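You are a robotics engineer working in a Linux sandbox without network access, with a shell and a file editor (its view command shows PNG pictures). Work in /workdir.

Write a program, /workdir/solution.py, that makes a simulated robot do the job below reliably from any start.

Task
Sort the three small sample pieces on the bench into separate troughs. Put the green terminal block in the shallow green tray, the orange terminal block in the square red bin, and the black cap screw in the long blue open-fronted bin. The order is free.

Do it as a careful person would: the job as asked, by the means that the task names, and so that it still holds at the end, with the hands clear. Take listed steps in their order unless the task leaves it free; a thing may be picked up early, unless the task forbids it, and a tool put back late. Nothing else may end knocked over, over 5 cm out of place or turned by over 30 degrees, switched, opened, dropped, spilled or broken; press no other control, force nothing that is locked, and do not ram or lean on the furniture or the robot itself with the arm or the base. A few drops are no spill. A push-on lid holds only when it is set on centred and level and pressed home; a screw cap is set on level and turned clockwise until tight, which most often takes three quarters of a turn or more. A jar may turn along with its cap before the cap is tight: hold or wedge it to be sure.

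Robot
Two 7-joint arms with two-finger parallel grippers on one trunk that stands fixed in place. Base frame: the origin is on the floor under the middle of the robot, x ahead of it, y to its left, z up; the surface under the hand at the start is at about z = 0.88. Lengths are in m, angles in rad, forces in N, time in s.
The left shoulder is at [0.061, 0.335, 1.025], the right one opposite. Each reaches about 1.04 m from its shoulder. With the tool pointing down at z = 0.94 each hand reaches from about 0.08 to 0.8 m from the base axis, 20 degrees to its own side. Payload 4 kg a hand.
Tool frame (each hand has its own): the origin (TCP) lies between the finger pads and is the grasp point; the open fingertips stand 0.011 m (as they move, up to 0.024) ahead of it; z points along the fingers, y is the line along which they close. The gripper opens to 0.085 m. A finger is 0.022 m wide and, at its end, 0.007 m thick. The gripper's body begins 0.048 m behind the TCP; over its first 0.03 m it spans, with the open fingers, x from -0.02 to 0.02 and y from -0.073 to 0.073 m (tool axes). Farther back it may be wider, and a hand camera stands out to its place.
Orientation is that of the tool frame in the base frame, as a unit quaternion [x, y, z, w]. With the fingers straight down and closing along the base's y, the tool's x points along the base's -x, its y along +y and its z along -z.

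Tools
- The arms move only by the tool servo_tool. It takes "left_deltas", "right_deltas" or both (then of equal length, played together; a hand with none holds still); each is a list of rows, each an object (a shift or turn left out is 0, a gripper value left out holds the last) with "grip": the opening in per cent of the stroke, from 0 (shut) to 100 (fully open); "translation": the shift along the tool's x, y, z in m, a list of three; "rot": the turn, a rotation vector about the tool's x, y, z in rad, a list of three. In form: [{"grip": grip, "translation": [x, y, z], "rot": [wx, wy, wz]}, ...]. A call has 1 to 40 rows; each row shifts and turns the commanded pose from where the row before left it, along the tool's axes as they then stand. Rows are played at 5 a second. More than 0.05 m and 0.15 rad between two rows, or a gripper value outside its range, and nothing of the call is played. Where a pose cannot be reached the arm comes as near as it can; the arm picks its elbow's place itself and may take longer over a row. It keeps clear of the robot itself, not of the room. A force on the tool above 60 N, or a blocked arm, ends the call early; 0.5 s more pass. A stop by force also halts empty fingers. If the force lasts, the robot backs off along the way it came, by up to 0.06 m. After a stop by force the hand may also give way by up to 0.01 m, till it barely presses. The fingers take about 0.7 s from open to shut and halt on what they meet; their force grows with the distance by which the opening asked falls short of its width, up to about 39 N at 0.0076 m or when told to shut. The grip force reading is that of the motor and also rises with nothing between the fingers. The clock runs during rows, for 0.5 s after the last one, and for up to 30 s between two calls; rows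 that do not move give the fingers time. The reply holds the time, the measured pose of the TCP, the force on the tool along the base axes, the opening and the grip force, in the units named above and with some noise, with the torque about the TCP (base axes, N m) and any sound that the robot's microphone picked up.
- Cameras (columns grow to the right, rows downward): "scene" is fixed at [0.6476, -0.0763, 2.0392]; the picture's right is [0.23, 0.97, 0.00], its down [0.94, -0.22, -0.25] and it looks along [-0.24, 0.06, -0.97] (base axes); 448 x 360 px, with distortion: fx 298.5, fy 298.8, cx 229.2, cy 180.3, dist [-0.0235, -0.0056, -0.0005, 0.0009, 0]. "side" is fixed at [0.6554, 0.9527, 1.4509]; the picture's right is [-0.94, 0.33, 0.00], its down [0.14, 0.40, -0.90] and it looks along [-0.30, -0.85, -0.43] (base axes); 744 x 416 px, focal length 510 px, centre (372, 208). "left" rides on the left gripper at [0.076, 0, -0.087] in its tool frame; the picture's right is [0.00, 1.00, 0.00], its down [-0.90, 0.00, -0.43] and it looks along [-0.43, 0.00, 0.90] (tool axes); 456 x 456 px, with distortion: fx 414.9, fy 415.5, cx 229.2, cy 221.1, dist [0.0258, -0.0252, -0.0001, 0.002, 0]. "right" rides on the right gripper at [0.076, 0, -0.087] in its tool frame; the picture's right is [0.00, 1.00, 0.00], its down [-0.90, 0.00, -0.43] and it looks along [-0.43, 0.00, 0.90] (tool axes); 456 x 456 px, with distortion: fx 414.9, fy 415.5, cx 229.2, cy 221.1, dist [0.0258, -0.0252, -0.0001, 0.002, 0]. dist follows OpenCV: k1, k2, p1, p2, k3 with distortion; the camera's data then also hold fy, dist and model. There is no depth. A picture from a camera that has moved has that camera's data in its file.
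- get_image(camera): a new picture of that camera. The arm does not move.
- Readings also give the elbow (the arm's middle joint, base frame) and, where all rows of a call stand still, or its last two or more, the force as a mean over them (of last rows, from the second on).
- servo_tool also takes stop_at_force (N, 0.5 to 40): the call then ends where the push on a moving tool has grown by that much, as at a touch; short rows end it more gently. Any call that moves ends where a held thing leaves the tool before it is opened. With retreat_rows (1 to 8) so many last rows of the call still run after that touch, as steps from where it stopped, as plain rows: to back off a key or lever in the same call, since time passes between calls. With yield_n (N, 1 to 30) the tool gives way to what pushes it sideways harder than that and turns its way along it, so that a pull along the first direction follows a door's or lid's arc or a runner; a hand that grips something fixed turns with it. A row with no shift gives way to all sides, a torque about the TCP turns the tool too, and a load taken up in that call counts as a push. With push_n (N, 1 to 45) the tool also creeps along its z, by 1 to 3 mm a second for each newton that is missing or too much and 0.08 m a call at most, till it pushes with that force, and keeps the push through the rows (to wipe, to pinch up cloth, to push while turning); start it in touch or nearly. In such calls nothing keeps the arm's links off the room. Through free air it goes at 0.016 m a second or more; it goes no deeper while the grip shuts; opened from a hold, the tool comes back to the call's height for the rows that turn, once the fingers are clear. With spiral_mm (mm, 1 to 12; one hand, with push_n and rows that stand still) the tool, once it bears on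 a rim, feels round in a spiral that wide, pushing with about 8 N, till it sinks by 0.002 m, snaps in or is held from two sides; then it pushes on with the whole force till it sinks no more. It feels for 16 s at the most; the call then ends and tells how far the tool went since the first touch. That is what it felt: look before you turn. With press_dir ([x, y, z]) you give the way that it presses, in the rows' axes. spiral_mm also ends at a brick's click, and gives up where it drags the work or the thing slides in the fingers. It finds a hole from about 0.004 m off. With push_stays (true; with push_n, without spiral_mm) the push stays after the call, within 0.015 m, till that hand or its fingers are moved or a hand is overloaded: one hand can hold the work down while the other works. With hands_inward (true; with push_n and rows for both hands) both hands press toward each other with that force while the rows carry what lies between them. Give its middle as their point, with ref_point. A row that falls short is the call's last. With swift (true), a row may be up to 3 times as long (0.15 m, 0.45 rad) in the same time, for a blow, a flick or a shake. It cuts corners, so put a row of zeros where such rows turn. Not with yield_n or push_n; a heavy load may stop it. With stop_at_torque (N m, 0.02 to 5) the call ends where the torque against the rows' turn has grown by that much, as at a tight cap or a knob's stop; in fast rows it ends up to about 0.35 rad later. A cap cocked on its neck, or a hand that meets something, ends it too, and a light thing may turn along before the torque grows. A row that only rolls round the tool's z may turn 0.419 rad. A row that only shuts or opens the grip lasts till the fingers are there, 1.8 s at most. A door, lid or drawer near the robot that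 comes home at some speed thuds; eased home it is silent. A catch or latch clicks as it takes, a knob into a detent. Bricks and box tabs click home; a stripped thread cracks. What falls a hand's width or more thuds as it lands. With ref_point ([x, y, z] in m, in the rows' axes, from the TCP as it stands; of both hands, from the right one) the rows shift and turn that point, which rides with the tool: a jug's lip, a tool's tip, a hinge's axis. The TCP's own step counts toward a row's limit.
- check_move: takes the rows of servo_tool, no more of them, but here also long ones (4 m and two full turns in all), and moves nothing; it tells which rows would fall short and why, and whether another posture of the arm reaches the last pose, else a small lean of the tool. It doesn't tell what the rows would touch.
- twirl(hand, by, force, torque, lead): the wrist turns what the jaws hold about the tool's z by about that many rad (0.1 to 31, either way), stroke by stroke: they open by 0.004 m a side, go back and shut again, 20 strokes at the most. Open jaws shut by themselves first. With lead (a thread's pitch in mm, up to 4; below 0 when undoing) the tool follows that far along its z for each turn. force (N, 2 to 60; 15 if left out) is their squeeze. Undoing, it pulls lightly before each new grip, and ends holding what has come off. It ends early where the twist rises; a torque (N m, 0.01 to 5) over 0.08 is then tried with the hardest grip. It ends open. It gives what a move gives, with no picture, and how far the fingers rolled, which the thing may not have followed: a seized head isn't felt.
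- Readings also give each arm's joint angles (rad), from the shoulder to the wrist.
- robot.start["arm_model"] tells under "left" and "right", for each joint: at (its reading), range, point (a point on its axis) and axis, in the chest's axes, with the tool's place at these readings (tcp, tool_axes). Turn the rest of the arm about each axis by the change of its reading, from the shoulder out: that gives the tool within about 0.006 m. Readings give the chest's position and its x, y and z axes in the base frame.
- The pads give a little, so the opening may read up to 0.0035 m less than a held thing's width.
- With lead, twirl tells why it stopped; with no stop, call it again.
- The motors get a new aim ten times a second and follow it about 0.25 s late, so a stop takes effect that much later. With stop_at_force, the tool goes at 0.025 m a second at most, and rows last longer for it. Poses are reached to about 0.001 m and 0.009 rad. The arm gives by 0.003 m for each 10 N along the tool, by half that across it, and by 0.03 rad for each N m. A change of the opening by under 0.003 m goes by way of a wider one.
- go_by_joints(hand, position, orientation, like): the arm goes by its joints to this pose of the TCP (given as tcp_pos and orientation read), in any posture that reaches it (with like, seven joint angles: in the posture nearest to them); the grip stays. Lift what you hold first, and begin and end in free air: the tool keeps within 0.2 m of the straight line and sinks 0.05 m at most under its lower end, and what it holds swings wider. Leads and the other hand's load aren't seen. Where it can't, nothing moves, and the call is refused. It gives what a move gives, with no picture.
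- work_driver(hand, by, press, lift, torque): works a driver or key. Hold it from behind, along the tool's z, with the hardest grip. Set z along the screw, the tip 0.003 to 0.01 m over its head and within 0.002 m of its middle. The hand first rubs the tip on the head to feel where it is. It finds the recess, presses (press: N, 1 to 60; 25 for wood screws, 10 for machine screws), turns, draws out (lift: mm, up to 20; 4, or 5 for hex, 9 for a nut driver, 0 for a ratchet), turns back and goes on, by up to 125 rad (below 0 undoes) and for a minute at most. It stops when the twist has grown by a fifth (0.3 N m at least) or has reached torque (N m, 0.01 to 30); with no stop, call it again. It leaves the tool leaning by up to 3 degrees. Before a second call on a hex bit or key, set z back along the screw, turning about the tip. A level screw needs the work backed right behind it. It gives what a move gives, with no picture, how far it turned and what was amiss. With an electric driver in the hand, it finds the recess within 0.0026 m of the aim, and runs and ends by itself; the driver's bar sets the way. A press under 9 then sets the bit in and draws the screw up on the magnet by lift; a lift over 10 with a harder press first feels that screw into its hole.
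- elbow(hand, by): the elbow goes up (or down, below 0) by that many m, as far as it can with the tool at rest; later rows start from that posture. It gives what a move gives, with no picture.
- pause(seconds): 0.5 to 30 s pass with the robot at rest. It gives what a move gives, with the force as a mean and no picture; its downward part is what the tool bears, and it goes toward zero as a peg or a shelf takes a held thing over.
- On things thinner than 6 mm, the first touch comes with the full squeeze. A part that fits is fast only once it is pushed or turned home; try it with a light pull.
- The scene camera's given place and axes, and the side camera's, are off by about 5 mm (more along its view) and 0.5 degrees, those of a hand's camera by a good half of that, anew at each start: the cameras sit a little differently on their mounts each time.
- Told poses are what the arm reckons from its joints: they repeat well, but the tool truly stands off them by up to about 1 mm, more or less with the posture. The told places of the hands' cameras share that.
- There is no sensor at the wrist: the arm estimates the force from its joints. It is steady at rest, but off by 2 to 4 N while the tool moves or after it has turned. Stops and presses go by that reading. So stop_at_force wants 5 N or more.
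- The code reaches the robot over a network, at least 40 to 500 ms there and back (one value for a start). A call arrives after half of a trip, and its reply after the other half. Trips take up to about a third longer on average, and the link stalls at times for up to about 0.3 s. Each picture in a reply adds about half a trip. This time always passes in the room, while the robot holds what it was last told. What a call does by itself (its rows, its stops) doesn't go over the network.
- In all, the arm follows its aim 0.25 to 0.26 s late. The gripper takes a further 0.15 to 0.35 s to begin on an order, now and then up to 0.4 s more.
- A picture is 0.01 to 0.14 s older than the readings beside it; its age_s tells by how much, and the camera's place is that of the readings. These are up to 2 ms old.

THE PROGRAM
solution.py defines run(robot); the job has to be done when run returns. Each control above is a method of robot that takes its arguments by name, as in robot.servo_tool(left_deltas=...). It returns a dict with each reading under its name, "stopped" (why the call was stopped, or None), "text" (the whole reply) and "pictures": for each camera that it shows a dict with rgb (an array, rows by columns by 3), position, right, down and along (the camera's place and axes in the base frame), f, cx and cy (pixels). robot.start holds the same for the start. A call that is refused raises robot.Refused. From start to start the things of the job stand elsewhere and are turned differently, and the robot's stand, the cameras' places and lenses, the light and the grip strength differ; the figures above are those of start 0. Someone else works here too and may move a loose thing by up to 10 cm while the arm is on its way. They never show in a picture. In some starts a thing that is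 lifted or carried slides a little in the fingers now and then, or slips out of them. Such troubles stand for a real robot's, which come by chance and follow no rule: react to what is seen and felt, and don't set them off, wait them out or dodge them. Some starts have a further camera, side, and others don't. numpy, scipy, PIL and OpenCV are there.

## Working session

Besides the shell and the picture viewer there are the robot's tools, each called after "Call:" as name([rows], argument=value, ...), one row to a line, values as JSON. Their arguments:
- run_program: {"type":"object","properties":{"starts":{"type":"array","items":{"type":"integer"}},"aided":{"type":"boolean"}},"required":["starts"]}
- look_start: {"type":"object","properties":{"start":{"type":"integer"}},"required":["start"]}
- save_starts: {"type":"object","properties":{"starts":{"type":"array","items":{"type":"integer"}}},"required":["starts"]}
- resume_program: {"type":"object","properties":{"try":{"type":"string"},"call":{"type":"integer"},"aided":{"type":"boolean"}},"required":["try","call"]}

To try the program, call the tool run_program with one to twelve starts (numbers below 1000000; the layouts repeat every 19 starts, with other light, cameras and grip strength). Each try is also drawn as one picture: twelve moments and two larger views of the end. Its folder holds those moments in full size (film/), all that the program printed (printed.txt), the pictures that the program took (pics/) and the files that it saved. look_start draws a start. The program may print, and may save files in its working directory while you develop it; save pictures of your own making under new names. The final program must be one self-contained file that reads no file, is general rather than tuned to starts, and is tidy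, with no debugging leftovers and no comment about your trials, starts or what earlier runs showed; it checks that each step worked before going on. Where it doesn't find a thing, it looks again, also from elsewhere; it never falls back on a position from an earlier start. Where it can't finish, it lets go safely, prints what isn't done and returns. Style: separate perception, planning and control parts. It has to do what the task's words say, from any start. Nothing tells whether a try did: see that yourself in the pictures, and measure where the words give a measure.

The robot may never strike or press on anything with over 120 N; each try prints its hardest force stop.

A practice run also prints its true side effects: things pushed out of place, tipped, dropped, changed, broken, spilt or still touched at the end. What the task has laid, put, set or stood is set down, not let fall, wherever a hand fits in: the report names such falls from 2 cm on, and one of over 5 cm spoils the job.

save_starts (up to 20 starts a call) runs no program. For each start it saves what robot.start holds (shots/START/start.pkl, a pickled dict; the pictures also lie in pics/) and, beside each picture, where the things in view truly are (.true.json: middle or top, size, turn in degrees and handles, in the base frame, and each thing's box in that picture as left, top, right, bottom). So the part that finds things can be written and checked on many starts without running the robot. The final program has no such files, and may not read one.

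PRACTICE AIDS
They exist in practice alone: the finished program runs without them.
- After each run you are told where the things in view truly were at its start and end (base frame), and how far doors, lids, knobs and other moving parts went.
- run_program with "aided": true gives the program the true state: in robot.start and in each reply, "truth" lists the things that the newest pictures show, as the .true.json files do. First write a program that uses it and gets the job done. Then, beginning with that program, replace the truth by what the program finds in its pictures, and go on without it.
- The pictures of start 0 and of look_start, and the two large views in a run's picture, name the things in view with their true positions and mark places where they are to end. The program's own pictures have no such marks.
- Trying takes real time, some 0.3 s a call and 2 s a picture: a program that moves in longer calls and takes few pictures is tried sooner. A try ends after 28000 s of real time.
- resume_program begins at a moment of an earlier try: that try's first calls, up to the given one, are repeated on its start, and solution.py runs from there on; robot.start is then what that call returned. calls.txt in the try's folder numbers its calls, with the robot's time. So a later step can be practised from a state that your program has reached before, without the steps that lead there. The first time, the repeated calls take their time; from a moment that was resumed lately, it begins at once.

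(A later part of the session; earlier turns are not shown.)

```bash
cd /workdir; ls; wc -l src/*.py; cat dev/build.sh; cat src/a_model.py
```

```text
dev
pics
runs
shots
solution.py
src
src_v1
src_v2
start0
view
  265 src/a_model.py
  427 src/b_perception.py
  286 src/c_planning.py
  138 src/d_control.py
  380 src/e_job.py
   68 src/z_debug.py
 1564 total
cd /workdir
cat src/a_model.py src/b_perception.py src/c_planning.py src/d_control.py src/e_job.py > dev/clean.py
if [ "$1" = final ]; then cp dev/clean.py solution.py; else cat dev/clean.py src/z_debug.py > solution.py; fi
python3 -c "import solution" && wc -l solution.py
"""Sort two terminal blocks and a cap screw into their bins.

The file has five parts:
  models      shapes of the things, of the hand and of the arm
  perception  finds the things by fitting their shapes to coloured outlines
  planning    picks hand, grasp and release so that the hand clears every wall
  control     turns poses into rows, with guarded moves and grip checks
  job         look, pick, look, set down, check; again until all is sorted

Lengths are in m and angles in rad (hues in degrees), in the base frame.
"""
from contextlib import suppress
from dataclasses import dataclass, field, replace
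from itertools import islice, product

import cv2
import numpy as np
from scipy.optimize import least_squares
from scipy.spatial.transform import Rotation, Slerp

# =============================================================================
# Models
# =============================================================================

BENCH_Z = 0.88
WORK_AREA = ((0.24, 0.86), (-0.62, 0.72))   # x and y range in which things are sought
REACH = 0.8                                 # of the hands, from the base axis
WALL = 0.003                                # thickness of a bin's walls and floor
STROKE = 0.085
SIDES = ("left", "right")
UP = np.array([0.0, 0.0, 1.0])
FINGERS_DOWN = np.diag([-1.0, 1.0, -1.0])


def turn(vector):
    return Rotation.from_rotvec(vector).as_matrix()


def turn_z(angle):
    c, s = np.cos(angle), np.sin(angle)
    return np.array([[c, -s, 0.0], [s, c, 0.0], [0.0, 0.0, 1.0]])


def wrap(angle, period=2 * np.pi):
    return (angle + period / 2) % period - period / 2


def distance(a, b):
    """Between two places, seen from above."""
    return np.hypot(a[0] - b[0], a[1] - b[1])


def corners(xs, ys, zs):
    return np.array(list(product(xs, ys, zs)), float)


def box(length, width, height):
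    return corners((-length / 2, length / 2), (-width / 2, width / 2), (0.0, height))


def rod(radius, start, end):
    """Corners of a round rod between two points (x, z) of the x-z plane."""
    angles = np.linspace(0, 2 * np.pi, 12, endpoint=False)
    return np.array([(x, radius * np.cos(a), z + radius * np.sin(a))
                     for x, z in (start, end) for a in angles])


@dataclass(frozen=True)
class Hold:
    """A way to grip a resting piece, in the piece's own frame."""
    yaw: float          # of the tool; at 0 the fingers close along the piece's y
    spot: tuple         # x and y of the middle of the pads
    span: float         # of the piece between the open fingers
    width: float        # of the piece once the fingers have shut and turned it square
    cost: float


def holds_across(size, yaw, width, cost, middle, asides):
    """Holds across one side of a piece: square at its middle, and for tight places off centre and askew."""
    area = corners(np.linspace(-size[0] / 2, size[0] / 2, 21), np.linspace(-size[1] / 2, size[1] / 2, 15), (0.0,))
    holds = []
    for aside, askew in product((0.0, *asides), (0.0, -0.39, 0.39, -0.78, 0.78)[:3 if yaw else 5]):
        spot = turn_z(yaw) @ (middle + aside, 0.0, 0.0)
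        local = (area - spot) @ turn_z(yaw + askew)
        span = 2 * np.abs(local[np.abs(local[:, 0]) < 0.015, 1]).max()
        holds.append(Hold(yaw + askew, tuple(spot[:2]), span, width, cost + 50 * abs(aside) + 1.5 * abs(askew)))
    return tuple(holds)


@dataclass(frozen=True, eq=False)
class Shape:
    """A thing as it rests: convex parts over the origin, and ways to grip it."""
    size: tuple
    parts: tuple
    period: float           # the least turn after which it looks the same
    holds: tuple = ()
    tip_height: float = 0.0     # of the fingertips over the support, at a grasp
    ledge: float = 0.0      # how far the rim of a bin may stand in at either end

    @property
    def thin(self):
        return self.size[2] < 0.02

    def could_measure(self, width):
        """Whether fingers that shut on this shape could stop at this width."""
        widths = [hold.width for hold in self.holds]
        return min(widths) - 0.004 < width < max(widths) + 0.01


def box_shape(size, **more):
    period = np.pi / 2 if abs(size[0] - size[1]) < 0.002 else np.pi
    return Shape(size, (box(*size),), period, **more)


def open_fronted_shape(facing):
    """The blue bin, with its low front wall toward its own +x (facing 1) or -x (facing -1)."""
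    length, width, height = size = (0.231, 0.149, 0.124)
    front, side = facing * length / 2, width / 2
    parts = [box(length, width, 0.067), corners((-front, -front + facing * WALL), (-side, side), (0.0, height))]
    parts += [corners((-front, front), (sign * side, sign * (side - 0.011)), (0.0, height)) for sign in (-1, 1)]
    return Shape(size, tuple(parts), np.pi, ledge=0.021)


def block_shape(size, tip_height):
    holds = (holds_across(size, 0.0, size[1], 0.0, 0.0, (-size[0] / 4, size[0] / 4))
             + holds_across(size, np.pi / 2, size[0], 40 * (size[0] - size[1]), 0.0, (-size[1] / 4, size[1] / 4)))
    return box_shape(size, holds=holds, tip_height=tip_height)


def screw_shape():
    """The cap screw on its side, with its head toward its own +x."""
    size = (0.037, 0.013, 0.013)
    shank, head = rod(0.004, (-0.0185, 0.004), (0.0105, 0.0065)), rod(0.0065, (0.0105, 0.0065), (0.0185, 0.0072))
    holds = (holds_across(size, 0.0, 0.008, 0.0, -0.005, (-0.007, 0.014))
             + holds_across(size, np.pi / 2, size[0], 1.5, 0.0, (-0.005, 0.005, -0.01, 0.01)))
    return Shape(size, (shank, head), 2 * np.pi, holds, tip_height=0.001)


LYING_BLOCK = block_shape((0.037, 0.027, 0.026), 0.004)
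UPENDED_BLOCK = block_shape((0.027, 0.026, 0.037), 0.008)
LYING_SCREW = screw_shape()


@dataclass(eq=False)
class Thing:
    """A bin or a piece, and what is known of its place."""
    name: str
    hues: tuple | None              # None for a black thing
    shapes: tuple                   # the ways in which it may rest, likeliest first
    goal: "Thing | None" = None     # the bin that a piece belongs in
    saturation: float = 0.22        # the least that counts as its colour
    pose: np.ndarray | None = None  # x, y, yaw; None while the place is unknown
    foot: float = BENCH_Z           # height of what it rests on
    sharp: bool = False             # the pose was measured by a hand's camera
    spread: float = np.inf          # how far off the latest view may have left its place
    sorted: bool = False            # a piece that is known to lie in its bin
    failures: int = 0               # setbacks with a piece so far
    shape: Shape = field(init=False)

    def __post_init__(self):
        self.shape = self.shapes[0]

    @property
    def top(self):
        return self.foot + self.shape.size[2]

    @property
    def middle(self):
        return np.array([*self.pose[:2], (self.foot + self.top) / 2])

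    def to_base(self, points):
        return placed(points, self.pose, self.foot)

    def covers(self, xy, margin=0.0):
        local = turn_z(-self.pose[2])[:2, :2] @ (np.asarray(xy)[:2] - self.pose[:2])
        return bool(np.all(np.abs(local) < np.array(self.shape.size[:2]) / 2 + margin))


def placed(points, pose, foot):
    return np.asarray(points, float) @ turn_z(pose[2]).T + (pose[0], pose[1], foot)


def make_things():
    """The bins and the pieces of the task, with no place yet."""
    tray = Thing("green tray", (118, 155), (box_shape((0.259, 0.189, 0.044)),))
    red = Thing("red bin", (-15, 8.5), (box_shape((0.189, 0.189, 0.079)),))
    blue = Thing("blue bin", (208, 240), (open_fronted_shape(1), open_fronted_shape(-1)))
    pieces = [Thing("green terminal block", (105, 145), (LYING_BLOCK, UPENDED_BLOCK), tray),
              Thing("orange terminal block", (9.5, 22), (LYING_BLOCK, UPENDED_BLOCK), red, 0.33),
              Thing("black cap screw", None, (LYING_SCREW,), blue)]
    return [tray, red, blue], pieces


@dataclass(frozen=True, eq=False)
class Pose:
    """Place and axes (as columns) of a tool frame."""
    position: np.ndarray
    axes: np.ndarray

    @property
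    def yaw(self):
        """Turn about the vertical away from FINGERS_DOWN, with the lean taken out."""
        m = self.axes @ FINGERS_DOWN
        return np.arctan2(m[1, 0] - m[0, 1], m[0, 0] + m[1, 1])

    @property
    def lean(self):
        """Rotation vector that leans the tool from pointing straight down."""
        return Rotation.from_matrix(self.axes @ FINGERS_DOWN @ turn_z(-self.yaw)).as_rotvec()

    def to_base(self, points):
        return np.asarray(points) @ self.axes.T + self.position

    def shifted(self, by):
        return Pose(self.position + by, self.axes)


def tool_axes(yaw, lean=(0.0, 0.0, 0.0)):
    return turn(lean) @ turn_z(yaw) @ FINGERS_DOWN


def finger_swing(width):
    """Angle of the gripper's links from the tool's z at this opening."""
    return np.arcsin((width / 2 - 0.0057) / 0.0575)


def tip_reach(width):
    """How far the fingertips stand ahead of the TCP at this opening."""
    return 0.0575 * np.cos(finger_swing(width)) - 0.0326


def finger_boxes(width):
    """A finger and its links as rows (x0, x1, y0, y1, z0, z1) in the tool frame; mirror them in y."""
    pad, tip = width / 2, tip_reach(width)
    drive = 0.699 - finger_swing(width)
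    corner = pad + 0.031
    knuckle = 0.0381 + 0.0315 * np.cos(drive) + 0.0041 * np.sin(drive)
    links = [(-0.0135, 0.0135, pad, max(corner, corner + (knuckle - corner) * share), tip - 0.107, tip - back)
             for share, back in ((0.25, 0.044), (0.5, 0.062), (0.75, 0.073), (1.0, 0.084))]
    return np.array([(-0.011, 0.011, pad, pad + 0.008, tip - 0.04, tip),
                     (-0.0135, 0.0135, pad, pad + 0.014, tip - 0.05, tip - 0.032),
                     (-0.020, 0.020, pad, pad + 0.021, tip - 0.10, tip - 0.038), *links])


BODY_BOXES = np.array([(-0.020, 0.020, 0.0, 0.040, -0.080, -0.048),     # palm
                       (-0.039, 0.039, 0.0, 0.044, -0.140, -0.078),     # housing
                       (-0.057, 0.000, 0.0, 0.018, -0.125, -0.080),     # box on the housing
                       (0.000, 0.100, 0.0, 0.016, -0.125, -0.079),      # camera on its stalk
                       (-0.048, 0.085, 0.0, 0.048, -0.170, -0.138)])    # wrist


def hand_boxes(width):
    """The room that the hand takes, with that between its fingers."""
    fingers = finger_boxes(width)
    fingers[:, 2] = 0.0
    return np.vstack([fingers, BODY_BOXES])


def held_box(width):
    """Room for a piece between the fingers, as a row like those of the hand."""
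    tip = tip_reach(width)
    return np.array([(-0.024, 0.024, 0.0, width / 2 + 0.003, tip - 0.03, tip + 0.006)])


UPPER_ARM, FOREARM, WRIST_TO_TCP = 0.4208, 0.3143, 0.3095
```

```bash
cd /workdir; cat src/b_perception.py
```

```text
# =============================================================================
# Perception
# =============================================================================

class Camera:
    """A pinhole camera; axes holds the picture's right, down and along as rows."""

    def __init__(self, position, axes, matrix):
        self.position, self.axes, self.matrix = position, axes, matrix

    def depth(self, points):
        return (np.asarray(points) - self.position) @ self.axes[2]

    def project(self, points):
        seen = (np.asarray(points) - self.position) @ self.axes.T @ self.matrix.T
        return seen[..., :2] / np.maximum(seen[..., 2:], 0.01)

    def on_level(self, pixels, z):
        """Where the rays of these pixels meet the level plane at z."""
        pixels = np.asarray(pixels, float)
        rays = np.concatenate([pixels, np.ones_like(pixels[..., :1])], -1)
        rays = rays @ np.linalg.inv(self.matrix).T @ self.axes
        return self.position + rays * (z - self.position[2]) / np.minimum(rays[..., 2:], -1e-3)

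    def pixels_per_metre(self, point):
        return self.matrix[0, 0] / max(self.depth(point), 0.03)

    def advanced(self, by):
        return Camera(self.position + by * self.axes[2], self.axes, self.matrix)


def disc(radius):
    size = 2 * max(int(round(radius)), 1) + 1
    return cv2.getStructuringElement(cv2.MORPH_ELLIPSE, (size, size))


def grown(mask, radius):
    return cv2.dilate(mask.astype(np.uint8), disc(radius)) > 0


def opened(mask, radius):
    return cv2.morphologyEx(mask.astype(np.uint8), cv2.MORPH_OPEN, disc(radius)) > 0


def filled(mask):
    contours, _ = cv2.findContours(mask.astype(np.uint8), cv2.RETR_EXTERNAL, cv2.CHAIN_APPROX_SIMPLE)
    return cv2.drawContours(np.zeros(mask.shape, np.uint8), contours, -1, 1, cv2.FILLED) > 0


def blobs(mask, least):
    """The connected parts of a mask with at least so many pixels, largest first."""
    count, labels, stats, _ = cv2.connectedComponentsWithStats(mask.astype(np.uint8))
    areas = stats[:, cv2.CC_STAT_AREA]
    return [labels == i for i in sorted(range(1, count), key=lambda i: -areas[i]) if areas[i] >= least]


def in_work_area(points):
    (x0, x1), (y0, y1) = WORK_AREA
    x, y = points[..., 0], points[..., 1]
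    return (x > x0) & (x < x1) & (y > y0) & (y < y1)


class View:
    """An undistorted picture with its colours relative to the bench's grey.

    mount_shift corrects the camera's told place, last_grey stands in where no
    bench shows, and holder names the hand that holds a piece, if any.
    """

    def __init__(self, name, picture, readings, mount_shift, last_grey, holder=None):
        self.name, self.close = name, name in SIDES
        matrix = np.array([[picture["f"], 0, picture["cx"]],
                           [0, picture.get("fy", picture["f"]), picture["cy"]], [0, 0, 1.0]])
        u, _, vt = np.linalg.svd(np.array([picture[k] for k in ("right", "down", "along")], float))
        self.camera = Camera(np.array(picture["position"], float) + mount_shift, u @ vt, matrix)
        rgb = np.asarray(picture["rgb"], np.float32)[..., :3]
        self.size = rgb.shape[:2]
        maps = cv2.initUndistortRectifyMap(matrix, np.array(picture.get("dist", np.zeros(5)), float), None,
                                           matrix, self.size[::-1], cv2.CV_32FC1)
        rgb = cv2.remap(rgb, *maps, cv2.INTER_LINEAR, borderMode=cv2.BORDER_REPLICATE)
        rgb = cv2.GaussianBlur(rgb, (0, 0), 0.9 if self.close else 0.4)
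        self.ground = self.camera.on_level(np.dstack(np.indices(self.size)[::-1]), BENCH_Z)
        self.per_metre = self.camera.pixels_per_metre(self.ground[self.size[0] // 2, self.size[1] // 2])
        self.hidden, near_fingers = self._robot_masks(readings, holder)
        self.grey = self._bench_grey(rgb, self.hidden | near_fingers, last_grey)
        self.rgb = rgb / self.grey
        self.hue, self.saturation, self.value = cv2.split(cv2.cvtColor(self.rgb, cv2.COLOR_RGB2HSV))
        self.hidden |= grown(opened(near_fingers & (self.value < 0.7) & (self.saturation < 0.3), 1), 2)
        self.hidden[:2] = self.hidden[-2:] = self.hidden[:, :2] = self.hidden[:, -2:] = True
        self.bench = (self.saturation < 0.13) & (self.value > 0.4) & ~self.hidden

    def _bench_grey(self, rgb, covered, last_grey):
        bright, dull = rgb.max(2), rgb.min(2)
        usable = in_work_area(self.ground) & ~covered & (dull > 0.76 * bright) & (bright > 70)
        if usable.mean() < 0.03:
            return last_grey
        level = np.percentile(bright[usable], 60)
        return np.median(rgb[usable & (np.abs(bright - level) <= 0.1 * level + 1)], 0).astype(np.float32)

    def _robot_masks(self, readings, holder):
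        """The pixels behind the arms or a held piece, and those near this camera's own fingers."""
        covered, near_fingers = np.zeros(self.size, bool), np.zeros(self.size, bool)
        for side in SIDES:
            tool, width = measured_pose(readings, side), readings[side + "_width"]
            if side == holder:
                covered |= self._boxes_mask(tool, held_box(width), 0.002)
            if side == self.name:
                near_fingers = self._boxes_mask(tool, finger_boxes(width), 0.006)
                covered |= self._boxes_mask(tool, finger_boxes(width)[:1], 0.001)
                continue
            joints = (tool.to_base((0, 0, -0.17)), tool.to_base((0, 0, -WRIST_TO_TCP)),
                      np.array(readings[side + "_elbow"]))
            cube = corners(*[(-0.048, 0.048)] * 3)
            covered |= self.silhouette([np.vstack([a + cube, b + cube]) for a, b in zip(joints, joints[1:])])
            covered |= self._boxes_mask(tool, hand_boxes(width), 0.008)
        return covered, near_fingers

    def _boxes_mask(self, tool, rows, margin):
        rows = rows + margin * np.array([-1, 1] * 3)
        return self.silhouette([tool.to_base(corners(row[:2], sign * row[2:4], row[4:]))
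                                for row in rows for sign in (-1, 1)])

    def silhouette(self, parts):
        """The pixels that these convex bodies cover, if they are ahead of the camera."""
        mask = np.zeros(self.size, np.uint8)
        for part in parts:
            if self.camera.depth(part).min() > 0.01:
                hull = cv2.convexHull(np.round(self.camera.project(part) * 8).astype(np.int32))
                cv2.fillConvexPoly(mask, hull, 1, shift=3)
        return mask > 0

    def cover(self, shape, pose, foot):
        return self.silhouette([placed(part, pose, foot) for part in shape.parts])

    def share_in_sight(self, shape, pose, foot):
        """How much of a shape there would lie inside the picture and clear of the robot."""
        seen = self.camera.project(placed(np.vstack(shape.parts), pose, foot))
        whole = cv2.contourArea(cv2.convexHull(seen.astype(np.float32)))
        in_sight = self.silhouette([placed(np.vstack(shape.parts), pose, foot)]) & ~self.hidden
        return in_sight.sum() / max(whole, 1.0)

    def coloured(self, thing):
        """The pixels of this thing's colour."""
        near = np.abs(wrap(self.hue - np.mean(thing.hues), 360)) < (thing.hues[1] - thing.hues[0]) / 2
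        strong = (self.saturation > thing.saturation) & (self.saturation * self.value > 0.05)
        return near & strong & ~self.hidden

    def outline(self, mask, unsure=None, most=240):
        """Points on a mask's outer edge, but for those that border on what may hide it."""
        contours, _ = cv2.findContours(mask.astype(np.uint8), cv2.RETR_EXTERNAL, cv2.CHAIN_APPROX_NONE)
        points = np.vstack([c[:, 0] for c in contours])
        unsure = grown(self.hidden if unsure is None else self.hidden | unsure, 2)
        points = points[~unsure[points[:, 1], points[:, 0]]]
        return points[::len(points) // most + 1].astype(float)

    def free_bench(self, xy, radius):
        """Whether nothing but bench shows within this radius of a place."""
        near = np.linalg.norm(self.ground[..., :2] - xy, axis=2) < radius
        return near.any() and self.bench[near].mean() > 0.99


def measured_pose(readings, side):
    return Pose(np.array(readings[side + "_tcp_pos"], float),
                Rotation.from_quat(readings[side + "_orientation"]).as_matrix())


def outline_misses(camera, shape, pose, foot, points):
    """By how many pixels the points lie outside (above 0) or inside the shape's outline."""
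    misses = []
    for part in shape.parts:
        seen = camera.project(placed(part, pose, foot))
        hull = seen[cv2.convexHull(seen.astype(np.float32), returnPoints=False)[:, 0]]
        edges = np.roll(hull, -1, 0) - hull
        normals = edges[:, ::-1] * (1, -1) / np.maximum(np.linalg.norm(edges, axis=1, keepdims=True), 1e-9)
        misses.append((points @ normals.T - (hull * normals).sum(1)).max(1))
    return np.min(misses, 0) + 0.5


def tempered(misses, scale):
    """Residuals that forgive points far inside an outline, which a label or a cover explains."""
    square = (misses / scale) ** 2
    return np.sign(misses) * np.sqrt(np.where(misses > 0, 2 * np.log1p(square / 2), square / (1 + square / 3)))


@dataclass
class Fit:
    shape: Shape
    pose: np.ndarray
    foot: float
    cost: float      # mean square of the tempered residuals
    on_edge: float   # share of the points that lie on the outline
    spread: float    # how far the place could be off along its least certain direction


def fit_shape(camera, shape, seed, foot, points, leeway=0.03):
    """The pose near the seed (whose place is known to about leeway) at which the outline runs through the points.

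    A camera's place is least certain along its view, so the fit may move it that way.
    """
    start = np.array([*seed, 0.0])
    slack = np.array([leeway, leeway, 0.06 / shape.size[0], 0.003])
    per_metre = camera.pixels_per_metre((*seed[:2], foot))
    fine = max(1.0, 0.0008 * per_metre)
    weight = min(1.0, np.sqrt(30 / len(points)))

    def misses(state):
        return outline_misses(camera.advanced(state[3]), shape, state[:3], foot, points)

    state = start
    for scale in np.geomspace(max(0.1 * shape.size[0] * per_metre, fine), fine, 3):
        pull = np.array([fine / scale] * 3 + [1.0])

        def residuals(state):
            return np.concatenate([weight * tempered(misses(state), scale), (state - start) / slack * pull])
        result = least_squares(residuals, state, x_scale=slack / 4, xtol=1e-4, ftol=1e-3, max_nfev=20)
        state = result.x
    scatter = np.linalg.inv(result.jac.T @ result.jac)[:2, :2]
    return Fit(shape, state[:3], foot, 2 * result.cost / (weight ** 2 * len(points)),
               np.mean(np.abs(misses(state)) < 2 * fine), np.sqrt(np.linalg.eigvalsh(scatter)[-1]))


def fresh_fits(view, shape, mask, foot, points):
    """Fits of a shape to a blob from seeds at all turns, best first."""
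    x, y, _ = view.camera.on_level(np.argwhere(mask).mean(0)[::-1], foot + shape.size[2] / 2)
    return sorted((fit_shape(view.camera, shape, (x, y, yaw), foot, points)
                   for yaw in np.arange(0, shape.period - 0.01, np.pi / 4)), key=lambda fit: fit.cost)


def bin_blob(view, bin_):
    """The pixels of a bin, or None if too little of it shows."""
    mask = view.coloured(bin_) & in_work_area(view.ground)
    parts = blobs(opened(mask, 1), (0.05 * view.per_metre) ** 2)
    if not parts:
        return None
    if bin_.pose is not None:
        expected = view.cover(bin_.shape, bin_.pose, bin_.foot)
        known = [part for part in parts if expected[part].mean() > 0.3]
        if known:
            return np.any(known, 0)
    return parts[0] if parts[0].sum() > (0.11 * view.per_metre) ** 2 else None


def other_bins_mask(view, bin_, bins, mask):
    return grown(np.any([view.coloured(b) for b in bins if b is not bin_], 0) & ~grown(mask, 1), 2)


def explains(view, place, mask, others):
    """Whether a bin at this place (a Fit or a Thing) takes in its blob and next to no bench."""
    cover = view.cover(place.shape, place.pose, place.foot)
    margin = 0.006 * view.per_metre + 1
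    stray = mask & ~grown(cover, margin)
    bare = view.bench & ~grown(~cover | others, margin)
    return stray.sum() < 0.03 * mask.sum() and bare.sum() < 0.1 * mask.sum()


def still_stands(view, bin_, bins):
    """Whether a view agrees with a bin's known place, even from too near to show its outline."""
    mask = bin_blob(view, bin_)
    return mask is not None and explains(view, bin_, mask, other_bins_mask(view, bin_, bins, mask))


def find_bin(view, bin_, bins):
    """The fit of a bin in a view, or None if the view doesn't settle it.

    A part of a bin is enough to refine a known place; a new place needs much of it in sight.
    """
    mask = bin_blob(view, bin_)
    if mask is None:
        return None
    others = other_bins_mask(view, bin_, bins, mask)
    points = view.outline(mask, others | ~in_work_area(view.ground))
    if len(points) < 40:
        return None
    fits = []
    if bin_.pose is not None:
        leeway = 0.005 if bin_.sharp and view.close else 0.02
        fits = [fit_shape(view.camera, shape, bin_.pose, bin_.foot, points, leeway) for shape in bin_.shapes]
        fit = min(fits, key=lambda fit: fit.cost)
        if not has_moved(bin_, fit.pose, 0.025, 0.1) and fit.on_edge > 0.6 and explains(view, fit, mask, others):
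            return fit
    fits += [fresh_fits(view, shape, mask, bin_.foot, points)[0] for shape in bin_.shapes]
    fit = min(fits, key=lambda fit: fit.cost)
    much = view.share_in_sight(fit.shape, fit.pose, fit.foot) > 0.5
    return fit if much and fit.on_edge > 0.6 and explains(view, fit, mask, others) else None


def black_mask(view):
    """Narrow patches that are much darker than what lies around them, with no colour but its reflection."""
    around = cv2.morphologyEx(view.rgb, cv2.MORPH_CLOSE, disc(0.011 * view.per_metre + 1))
    _, tint, bright = cv2.split(cv2.cvtColor(around, cv2.COLOR_RGB2HSV))
    dark = (view.value < (0.55 if view.close else 0.72) * bright) & (bright > 0.2)
    own_colour = view.saturation - 0.45 * tint
    mask = np.zeros(view.size, bool)
    for blob in blobs(dark & (own_colour < 0.4) & ~view.hidden, (0.007 * view.per_metre) ** 2):
        core = blob & (view.value <= np.median(view.value[blob]))
        if np.median(own_colour[core]) < 0.26 and view.value[blob].min() < 0.42 * np.median(bright[blob]):
            mask |= blob
    return mask


def piece_mask(view, piece, bins):
    """The pixels that may show the piece."""
    if piece.hues is None:
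        return black_mask(view)
    mask = view.coloured(piece)
    for bin_ in bins:
        if bin_.pose is not None and bin_.hues[0] < piece.hues[1] and piece.hues[0] < bin_.hues[1]:
            # In a bin of its own colour the piece shows only by its yellower hue.
            cover = view.cover(bin_.shape, bin_.pose, bin_.foot)
            if (mask & cover).sum() > 50:
                smooth = cv2.GaussianBlur(view.rgb, (0, 0), 0.001 * view.per_metre + 0.3)
                hue = cv2.cvtColor(smooth, cv2.COLOR_RGB2HSV)[..., 0]
                mask &= ~grown(cover, 0.003 * view.per_metre + 1) | (hue < np.median(hue[mask & cover]) - 5)
    mask = cv2.morphologyEx(mask.astype(np.uint8), cv2.MORPH_CLOSE, disc(0.0015 * view.per_metre + 1.3))
    return opened(filled(mask), 0.003 * view.per_metre)


def find_piece(view, piece, bins):
    """The fits of all that looks like the piece in a view."""
    length, width, _ = piece.shapes[0].size
    least_area = 0.3 * length * width
    backdrop = view.bench | np.any([view.coloured(b) for b in bins], 0)
    found = []
    for mask in blobs(piece_mask(view, piece, bins), 0.3 * least_area * view.per_metre ** 2):
        place = view.ground[mask].mean(0)
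        scale = view.camera.pixels_per_metre(place)
        extent = max(cv2.minAreaRect(np.argwhere(mask).astype(np.float32))[1]) + 1
        if not (in_work_area(place) and mask.sum() > least_area * scale ** 2
                and 0.022 * scale < extent < 0.065 * scale + 3) or view.hidden[grown(mask, 1)].mean() > 0.01:
            continue
        ring = grown(mask, 0.012 * scale + 2) & ~grown(mask, 0.003 * scale + 1) & ~view.hidden
        points = view.outline(mask, most=100)
        if len(points) < 10 or backdrop[ring].sum() < 0.6 * ring.sum():
            continue
        in_bin = any(b.pose is not None and b.covers(place) for b in bins)
        foot = BENCH_Z + WALL * in_bin
        for shape in piece.shapes if in_bin or np.hypot(*place[:2]) < REACH else ():
            fit = fresh_fits(view, shape, mask, foot, points)[0]
            cover = view.cover(shape, fit.pose, foot)
            if (cover & mask).sum() > (0.62 if view.close else 0.5) * (cover | mask).sum() and fit.on_edge > 0.45:
                found.append(fit)
                break
    return found


def mount_shift(sightings):
    """The shift (tool x and y) that makes a hand camera's sightings of one piece agree, or None.

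    Each sighting is (tool axes, seen place). An error in the camera's place turns
    with the hand, so looks with the hand turned all round tell it from the true place.
    """
    if len(sightings) < 3:
        return None
    system = np.vstack([np.hstack([np.eye(2), -axes[:2, :2]]) for axes, _ in sightings])
    seen = np.concatenate([place[:2] for _, place in sightings])
    solution = np.linalg.lstsq(system, seen, rcond=None)[0]
    agree = np.abs(system @ solution - seen).max() < 0.002 and np.linalg.norm(solution[2:]) < 0.015
    return np.array([*solution[2:], 0.0]) if agree else None


class Bench:
    """What is known of the bins and pieces, kept up to date from views."""

    def __init__(self):
        self.bins, self.pieces = make_things()
        self.overview = None    # the latest scene view with the arms out of the way
        self.expected = {piece: np.array([0.45, 0.0]) for piece in self.pieces}
        self.ruled_out = {piece: [] for piece in self.pieces}

    def things_but(self, piece=None):
        return [thing for thing in self.bins + self.pieces if thing is not piece]

    def update(self, view, held=None):
        """Takes in a view; returns the things that it shows."""
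        seen = set()
        for thing in self.things_but(held):
            if thing.sorted:
                continue
            fit = find_bin(view, thing, self.bins) if thing.goal is None else self._match(view, thing)
            if fit is not None:
                seen.add(thing)
                self._adopt(thing, fit, view.close)
        return seen

    def doubt_sorted(self, view):
        """Takes back that a piece is sorted if the view shows it beside its bin and not in it."""
        for piece in self.pieces:
            fit = self._likeliest(view, piece) if piece.sorted else None
            if fit is not None and not piece.goal.covers(fit.pose, 0.01) and distance(fit.pose, piece.pose) < 0.16:
                self.lose(piece, piece.pose)

    def _likeliest(self, view, piece):
        """Of all that looks like a piece in a view, the fit nearest to where it is expected."""
        fits = [fit for fit in find_piece(view, piece, self.bins)
                if view.close or all(distance(fit.pose, place) > 0.03 for place in self.ruled_out[piece])]
        return min(fits, key=lambda fit: distance(fit.pose, self.expected[piece]), default=None)

    def _match(self, view, piece):
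        """A fit away from a piece's known place counts only in a close view that shows this place too."""
        fit = self._likeliest(view, piece)
        if fit is None or piece.pose is None or distance(fit.pose, piece.pose) < 0.03:
            return fit
        left = view.close and view.share_in_sight(piece.shape, piece.pose, piece.foot) > 0.85
        return fit if left and distance(fit.pose, piece.pose) < 0.14 else None

    def _adopt(self, thing, fit, close):
        """A fit from afar replaces one from close by only where a bin has clearly moved."""
        if thing.sharp and not close and (thing.goal is not None or not has_moved(thing, fit.pose, 0.03, 0.12)):
            return
        thing.shape, thing.pose, thing.foot = fit.shape, fit.pose, fit.foot
        thing.spread, thing.sharp = fit.spread, close
        if thing.goal is not None:
            self.expected[thing] = fit.pose[:2]

    def lose(self, piece, near=None):
        """Forgets a piece's place: it isn't where it was thought to be, or it has left the hand near there."""
        if near is not None:
            self.expected[piece] = near[:2]
        elif piece.pose is not None:
            self.ruled_out[piece].append(piece.pose[:2])
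        piece.pose, piece.sharp, piece.sorted = None, False, False


def has_moved(thing, pose, shift, angle):
    return distance(thing.pose, pose) > shift or abs(wrap(thing.pose[2] - pose[2], thing.shape.period)) > angle
```

```bash
cd /workdir; cat src/c_planning.py src/d_control.py
```

```text
# =============================================================================
# Planning
# =============================================================================

LEAST_CLEARANCE = 0.0025    # between hand and wall, on the way down to a piece or into a bin
EASY_CLEARANCE = 0.016      # more than this earns nothing
TRAVEL_CLEARANCE = 0.025
ROLL_MARGIN = 0.35          # kept from the ends of the wrist's roll
KNUCKLE_LEVEL = 0.06        # behind the TCP, where the hand is widest
LIFT = 0.035                # of the fingertips over a support, before the hand travels
RELAY_COST = 3.5            # of setting a piece down on the way and taking it anew
RELEASE_GAP = 0.004         # by which each finger opens to let go
CAMERA_PLACE = np.array([0.076, 0.0, -0.087])


def angle_between_sides(a, b, opposite):
    """In a triangle with these three sides."""
    return np.arccos(np.clip((a ** 2 + b ** 2 - opposite ** 2) / (2 * a * b), -1.0, 1.0))


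class Arm:
    """What one arm reaches with its elbow up."""

    def __init__(self, side, start):
        model = start["arm_model"][side]
        self.side = side
        self.shoulder = np.array(start["chest position"]) + (*model["point"][0][:2], model["point"][1][2])
        self.bearing_sign = np.sign(model["axis"][0][2])
        self.roll_sign = np.sign(np.dot(model["axis"][6], model["tool_axes"][2]))

    def bearing(self, position):
        return np.arctan2(*(position[:2] - self.shoulder[:2])[::-1])

    def roll(self, position, yaw):
        """The wrist's roll, from 0 to 2 pi between its two stops."""
        return (yaw - self.bearing(position)) % (2 * np.pi)

    def roll_room(self, position, yaw):
        return np.pi - abs(self.roll(position, yaw) - np.pi)

    def upright_posture(self, pose, roll):
        """About the joint angles that reach a pose with the whole arm in one vertical plane."""
        line = pose.to_base((0, 0, -WRIST_TO_TCP)) - self.shoulder
        span = np.linalg.norm(line)
        bend = np.pi - angle_between_sides(UPPER_ARM, FOREARM, span)
        lift = np.arccos(line[2] / span) - angle_between_sides(UPPER_ARM, span, FOREARM)
        return np.array([self.bearing_sign * self.bearing(pose.position), lift, 0.0, bend, 0.0,
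                         np.pi - lift - bend, self.roll_sign * (np.pi - roll)])

    def reaches(self, pose):
        line = pose.to_base((0, 0, -WRIST_TO_TCP)) - self.shoulder
        span, level = np.linalg.norm(line), np.linalg.norm(line[:2])
        if not 0.27 < span < 0.72 or level < 0.12:
            return False
        slope = np.arctan2(line[2], level) - angle_between_sides(FOREARM, span, UPPER_ARM)
        forearm = np.array([*(np.cos(slope) * line[:2] / level), np.sin(slope)])
        return forearm @ pose.axes[:, 2] > np.cos(1.93)

    def leaning_to_reach(self, pose, most=0.7):
        """The pose, leant about the knuckles as little as puts it in reach; or None."""
        pivot = pose.to_base((0, 0, -KNUCKLE_LEVEL))
        hinge = turn_z(self.bearing(pivot)) @ (0.0, -1.0, 0.0)
        for angle in np.arange(0.0, most + 1e-6, 0.02):
            axes = turn(angle * hinge) @ pose.axes if angle else pose.axes
            leant = Pose(pivot + KNUCKLE_LEVEL * axes[:, 2], axes)
            if self.reaches(leant):
                return leant
        return None

    def parked(self, roll):
        """Beside the shoulder and off the bench, clear of the other arm and the scene camera's view."""
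        position = self.shoulder + (0.19, 0.17 * np.sign(self.shoulder[1]), 0.15)
        return Pose(position, tool_axes(self.bearing(position) + np.clip(roll, 0.8, 2 * np.pi - 0.8)))


def surface_points(thing):
    """Points on the sides of a piece, or on both faces of a bin's walls."""
    length, width, height = thing.shape.size
    loops = [(length / 2, width / 2)]
    if thing.goal is None:
        loops.append((length / 2 - max(WALL, thing.shape.ledge), width / 2 - WALL))
    points = []
    for a, b in loops:
        heights = np.linspace(0, height, int(height / 0.015) + 2)[1:]
        points.append(corners(np.linspace(-a, a, int(a / 0.003) + 2), (-b, b), heights))
        points.append(corners((-a, a), np.linspace(-b, b, int(b / 0.003) + 2), heights))
    return thing.to_base(np.vstack(points))


class Obstacles:
    """The known things, as points that the hand has to clear."""

    def __init__(self, things):
        self.things = [thing for thing in things if thing.pose is not None]
        self.points = np.vstack([surface_points(thing) for thing in self.things] + [np.zeros((0, 3))])

    def clearance(self, pose, boxes):
        """The least distance from the hand's boxes to any obstacle; 0 where they overlap."""
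        offsets = self.points - pose.position
        local = offsets[(np.einsum("ij,ij->i", offsets[:, :2], offsets[:, :2]) < 0.16 ** 2)
                        & (offsets[:, 2] > -0.08)] @ pose.axes
        if not len(local):
            return np.inf
        local[:, 1] = np.abs(local[:, 1])
        gaps = np.maximum(boxes[:, None, ::2] - local, local - boxes[:, None, 1::2]).clip(0)
        return np.sqrt(np.einsum("ijk,ijk->ij", gaps, gaps).min())

    def top_near(self, xy, radius):
        near = np.linalg.norm(self.points[:, :2] - xy[:2], axis=1) < radius
        return self.points[near, 2].max(initial=BENCH_Z)

    def raised(self, pose, boxes):
        """The pose, lifted till the hand is free to travel."""
        while self.clearance(pose, boxes) < TRAVEL_CLEARANCE:
            pose = pose.shifted(0.01 * UP)
        return pose


@dataclass
class Descent:
    """A way straight down, from free air to where the fingers shut or open."""
    arm: Arm
    path: list
    opening: float
    clearance: float
    cost: float


def plan_descent(arm, bottom, opening, obstacles, most_lean, most_cost=np.inf, caution=1.0):
    """The way down to a pose, or None where it is out of reach, too narrow or too costly."""
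    def cost_at(clearance):
        return (2.5 * caution * max(0.0, 1 - clearance / EASY_CLEARANCE) ** 2 + 3 * np.linalg.norm(lowest.lean)
                + max(0.0, 0.8 - room)) if clearance > LEAST_CLEARANCE else np.inf

    room = arm.roll_room(bottom.position, bottom.yaw)
    lowest = arm.leaning_to_reach(bottom, most_lean) if room > ROLL_MARGIN else None
    boxes = hand_boxes(opening)
    if lowest is None or cost_at(obstacles.clearance(lowest, boxes)) >= most_cost:
        return None
    top = obstacles.raised(bottom.shifted(LIFT * UP), np.vstack([boxes, held_box(opening)]))
    height = top.position[2] - bottom.position[2]
    path = [arm.leaning_to_reach(bottom.shifted(rise * UP))
            for rise in np.linspace(height, 0, int(height / 0.012) + 2)]
    if any(pose is None for pose in path):
        return None
    clearance = min(obstacles.clearance(pose, boxes) for pose in path)
    cost = cost_at(clearance) + np.linalg.norm(path[0].lean)
    return Descent(arm, path, opening, clearance, cost) if cost < most_cost else None


def tips_at(xy, height, axes, width):
    """The pose with the pads' ends over xy and their lowest corner at this height."""
    tip = tip_reach(width)
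    lowest = (corners((-0.011, 0.011), (-width / 2 - 0.007, width / 2 + 0.007), (tip,)) @ axes.T)[:, 2].min()
    return Pose(np.array([*(xy[:2] - (tip - 0.006) * axes[:2, 2]), height - lowest]), axes)


def grasp_tilts(shape):
    """Leans of the hand about its x and y at which both pads still get hold of a piece."""
    rolls, pitches = (0.0, -0.11, 0.11, -0.23, 0.23), (0.0, -0.15, 0.15, -0.28, 0.28, -0.41, 0.41)
    if shape.thin:
        return [(0.0, pitch) for pitch in pitches] + [(roll, 0.0) for roll in rolls[1:3]]
    return list(product(rolls, pitches))


def plan_grasp(arm, piece, width, obstacles, hand_pose, most_cost):
    """The cheapest way for an arm to take a piece by one of its holds of this width, or None."""
    way = distance(hand_pose.position, piece.pose)
    options = sorted(((way + hold.cost + 33 * (0.009 - gap), np.hypot(*tilt), hold, gap, tilt)
                      for hold in piece.shape.holds if hold.width == width
                      for gap in (0.009, 0.006, 0.0035) for tilt in grasp_tilts(piece.shape)),
                     key=lambda option: option[0] + 4 * option[1])
    best = None
    for (cost, lean, hold, gap, tilt), flip in product(options, (0.0, np.pi)):
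        if cost + 4 * lean >= most_cost:
            break
        spot, yaw = piece.to_base((*hold.spot, 0.0)), piece.pose[2] + hold.yaw + flip
        opening = hold.span + 2 * gap
        bottom = tips_at(spot, piece.foot + piece.shape.tip_height, tool_axes(yaw) @ turn((*tilt, 0.0)), opening)
        in_view = obstacles.top_near((bottom.to_base(CAMERA_PLACE) + spot) / 2, 0.03) - BENCH_Z
        cost += 0.08 * abs(wrap(yaw - hand_pose.yaw)) + 3 * in_view
        grasp = plan_descent(arm, bottom, opening, obstacles, 0.04 if piece.shape.thin else 0.16,
                             most_cost - cost, 1 + piece.failures)
        if grasp is not None:
            grasp.cost += cost
            best, most_cost = grasp, grasp.cost
    return best


def plan_release(arm, piece, width, obstacles, hand_roll):
    """The cheapest way for an arm to set a piece that it holds at this width down in its bin, or None."""
    bin_, opening = piece.goal, width + 2 * RELEASE_GAP
    options = []
    for x, y, quarter in product(np.linspace(-0.075, 0.075, 7), np.linspace(-0.04, 0.04, 5), range(4)):
        spot, yaw = bin_.to_base((x, y, 0.0)), bin_.pose[2] + quarter * np.pi / 2
        if bin_.covers(spot, -0.045):
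            options.append((4 * np.hypot(x, y) + 0.08 * abs(arm.roll(spot, yaw) - hand_roll), x, y, yaw))
    best, most_cost = None, np.inf
    for cost, x, y, yaw in sorted(options):
        if cost >= most_cost:
            break
        bottom = tips_at(bin_.to_base((x, y, 0.0)), bin_.foot + WALL + piece.shape.tip_height,
                         tool_axes(yaw), opening)
        release = plan_descent(arm, bottom, opening, obstacles, 0.3, most_cost - cost)
        if release is not None and (width < 0.015 or release.clearance > 0.006):
            release.cost += cost
            best, most_cost = release, release.cost
    return best


def plan_pick(arms, piece, obstacles, hand_poses, most_cost=30.0):
    """The cheapest grasp of a piece, or None. Its cost counts the way on: into the bin, or to a relay."""
    best = None
    widths = sorted({hold.width for hold in piece.shape.holds})
    for width, arm in product(widths, sorted(arms, key=lambda arm: distance(arm.shoulder, piece.pose))):
        release = plan_release(arm, piece, width, obstacles, np.pi)
        onward = RELAY_COST if release is None else release.cost
        grasp = plan_grasp(arm, piece, width, obstacles, hand_poses[arm.side], most_cost - onward)
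        if grasp is not None:
            grasp.cost += onward
            best, most_cost = grasp, grasp.cost
    return best


def plan_relay(arms, piece, arm, width, hand_yaw, obstacles, overview):
    """A way for an arm to set a piece down on free bench, best where it is easy to take on to its bin; or None.

    The piece's pose is taken to be the one that goes with the hand's yaw.
    """
    middle = (piece.pose[:2] + (0.45, piece.goal.pose[1] / 3)) / 2
    spots = sorted(product(np.arange(0.33, 0.63, 0.02), np.arange(-0.36, 0.40, 0.02)),
                   key=lambda spot: np.linalg.norm(spot - middle))
    free = (np.array(spot) for spot in spots if overview.free_bench(spot, 0.05)
            and obstacles.top_near(np.array(spot), 0.055) == BENCH_Z)
    opening, releases = width + 2 * RELEASE_GAP, []
    for spot, by in product(islice(free, 0, 80, 4), (0.0, 1.2, -1.2)):
        bottom = tips_at(spot, BENCH_Z + piece.shape.tip_height, tool_axes(hand_yaw + by), opening)
        release = plan_descent(arm, bottom, opening, obstacles, 0.04)
        if release is None:
            continue
        moved = replace(piece, pose=np.array([*spot, piece.pose[2] + by]), foot=BENCH_Z)
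        onward = plan_pick(arms, moved, obstacles, dict.fromkeys(SIDES, bottom), RELAY_COST)
        release.cost += RELAY_COST if onward is None else onward.cost
        releases.append(release)
        if len(releases) >= 6 and onward is not None:
            break
    return min(releases, key=lambda release: release.cost, default=None)


def plan_look(arm, target, yaw, rise, width, obstacles):
    """A pose in free air, with the fingertips so far above a target, whose camera shows it; or None."""
    boxes = np.vstack([hand_boxes(width), held_box(width)])
    pose = obstacles.raised(Pose(np.asarray(target) + (rise + tip_reach(width)) * UP, tool_axes(yaw)), boxes)
    height = pose.position[2] - target[2]
    hinge = turn_z(arm.bearing(target)) @ (0.0, -1.0, 0.0)
    for angle in np.arange(0.0, 0.75, 0.04):
        axes = turn(angle * hinge) @ pose.axes
        leant = obstacles.raised(Pose(target - axes[:, 2] * height / np.cos(angle), axes), boxes)
        if arm.reaches(leant) and arm.roll_room(leant.position, yaw) > ROLL_MARGIN / 2:
            return leant
    return None


def plan_route(arm, start, start_roll, goal, width, obstacles):
    """Poses from one place in free air to another, over all that stands between; or None.

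    The hand climbs to clear the bins near its way too, since these may be moved meanwhile.
    """
    boxes = np.vstack([hand_boxes(width), held_box(width)])
    goal_roll = arm.roll(goal.position, goal.yaw)
    length = np.linalg.norm((goal.position - start.position)[:2])
    shares = np.linspace(0, 1, int(max(length / 0.015, abs(goal_roll - start_roll) / 0.15)) + 2)
    along = shares * length
    places = start.position + shares[:, None] * (goal.position - start.position)
    axes = [tool_axes(arm.bearing(place) + start_roll + share * (goal_roll - start_roll),
                      start.lean + share * (goal.lean - start.lean)) for place, share in zip(places, shares)]
    cruise = max(start.position[2], goal.position[2], tip_reach(width) + TRAVEL_CLEARANCE
                 + max(obstacles.top_near(place, 0.18) for place in places))
    places[:, 2] = np.minimum(cruise, np.minimum(start.position[2] + along, goal.position[2] + length - along))
    needed = np.array([obstacles.raised(Pose(place, a), boxes).position[2] for place, a in zip(places, axes)])
    apart = np.abs(along - along[:, None]) + 0.05 * abs(goal_roll - start_roll) * np.abs(shares - shares[:, None])
    places[:, 2] = (needed - apart).max(1)
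    route = [arm.leaning_to_reach(Pose(place, a)) for place, a in zip(places, axes)]
    return None if any(pose is None for pose in route) else route + [goal]


# =============================================================================
# Control
# =============================================================================

MOST_ROWS = 40
TRAVEL_STEP, TURN_STEP = 0.036, 0.14    # per row
NARROW_STEP, TOUCH_STEP = 0.005, 0.002
TOUCH_FORCE = 6.5


class Setback(Exception):
    """A step didn't work out; the job recovers and tries again."""


def resampled(poses, step):
    """One pose per row along a path, starting and ending gently."""
    positions = np.array([pose.position for pose in poses])
    rotations = Rotation.from_matrix([pose.axes for pose in poses])
    rows = np.maximum(np.linalg.norm(np.diff(positions, axis=0), axis=1) / step,
                      (rotations[1:] * rotations[:-1].inv()).magnitude() / TURN_STEP)
    marks = np.concatenate([[0.0], np.cumsum(rows + 1e-6)])
    count = int(np.ceil(marks[-1])) + 1
    pace = np.minimum(1.0, np.minimum(np.arange(count) + 1, count - np.arange(count)) / 2)
    times = np.minimum(np.cumsum(pace) / pace.sum(), 1.0) * marks[-1]
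    places = np.column_stack([np.interp(times, marks, column) for column in positions.T])
    return [Pose(*pair) for pair in zip(places, Slerp(marks, rotations)(times).as_matrix())]


class Link:
    """The robot, with its latest readings."""

    def __init__(self, robot):
        self.robot, self.readings = robot, robot.start

    def servo(self, **arguments):
        """Plays rows; returns why the call was stopped, or None."""
        self.readings = self._call(self.robot.servo_tool, **arguments)
        return self.readings["stopped"]

    def go_by_joints(self, **arguments):
        self.readings = self._call(self.robot.go_by_joints, **arguments)

    def picture(self, camera):
        return self._call(self.robot.get_image, camera=camera)["pictures"][camera]

    def _call(self, control, **arguments):
        try:
            return control(**arguments)
        except self.robot.Refused as refusal:
            raise Setback(f"the robot refused a call: {refusal}") from refusal


class Hand:
    """One arm's moves and grip. It keeps the commanded pose, since rows build on that."""

    def __init__(self, link, arm):
        self.link, self.arm, self.side = link, arm, arm.side
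        self.commanded = self.pose
        self.way_up = []    # poses back to free air, while the hand is down among the things

    @property
    def pose(self):
        return measured_pose(self.link.readings, self.side)

    @property
    def width(self):
        return self.link.readings[self.side + "_width"]

    @property
    def roll(self):
        """The wrist's roll as Arm.roll counts it; the joint's reading tells at which stop it is."""
        by_joint = np.pi - self.arm.roll_sign * self.link.readings[self.side + "_joint angles"][6]
        return by_joint + wrap(self.arm.roll(self.commanded.position, self.commanded.yaw) - by_joint)

    @property
    def twist(self):
        """How far the upper arm is turned about itself. Rolling the tool winds it up, which costs reach."""
        return abs(wrap(self.link.readings[self.side + "_joint angles"][2]))

    @property
    def is_shut(self):
        return self.width < 0.003

    def follow(self, poses, step, opening=None, guarded=False):
        """Moves through the poses; returns why it was stopped on the way, or None."""
        targets = resampled([self.commanded, *poses], step)
        for first in range(0, len(targets), MOST_ROWS):
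            rows = []
            for target in targets[first:first + MOST_ROWS]:
                axes = self.commanded.axes
                rows.append({"translation": (axes.T @ (target.position - self.commanded.position)).tolist(),
                             "rot": Rotation.from_matrix(axes.T @ target.axes).as_rotvec().tolist()})
                self.commanded = target
            if opening is not None:
                rows[0]["grip"] = 100 * min(opening / STROKE, 1.0)
            guard = {"stop_at_force": TOUCH_FORCE} if guarded else {}
            stopped = self.link.servo(**{self.side + "_deltas": rows}, **guard)
            if stopped or not self._is_at(self.commanded):
                self.commanded = self.pose
                return stopped or "the arm fell short"
        return None

    def _is_at(self, pose):
        askew = Rotation.from_matrix(self.pose.axes.T @ pose.axes).magnitude()
        return np.linalg.norm(self.pose.position - pose.position) < 0.006 and askew < 0.04

    def straighten(self):
        """Brings the arm back to its upright posture, if it can be; the tool ends where it began."""
        pose = self.commanded
        with suppress(Setback):
            self.link.go_by_joints(hand=self.side, position=pose.position.tolist(),
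                                   orientation=Rotation.from_matrix(pose.axes).as_quat().tolist(),
                                   like=self.arm.upright_posture(pose, self.roll).tolist())
        if not self._is_at(pose):
            self.commanded = self.pose

    def grip(self, opening):
        self.link.servo(**{self.side + "_deltas": [{"grip": 100 * min(opening / STROKE, 1.0)}]})

    def descend(self, path, beyond):
        """Goes down a path and so far beyond, or till it touches; returns its height over the path's end."""
        end = path[-1]
        self.way_up = path[::-1]
        near = end.position[2] + 0.008
        narrow = [pose for pose in path if pose.position[2] > near] + [end.shifted(0.008 * UP)]
        if not self.follow(narrow, NARROW_STEP, guarded=True):
            self.follow([end.shifted(-beyond * UP)], TOUCH_STEP, guarded=True)
        return self.pose.position[2] - end.position[2]

    def ascend(self):
        """Goes back up the way it came down; returns why it was stopped, or None."""
        above = [pose for pose in self.way_up if pose.position[2] > self.pose.position[2] + 0.003]
        stopped = self.follow(above, 2.5 * NARROW_STEP) if above else None
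        if not stopped:
            self.way_up = []
        return stopped
```

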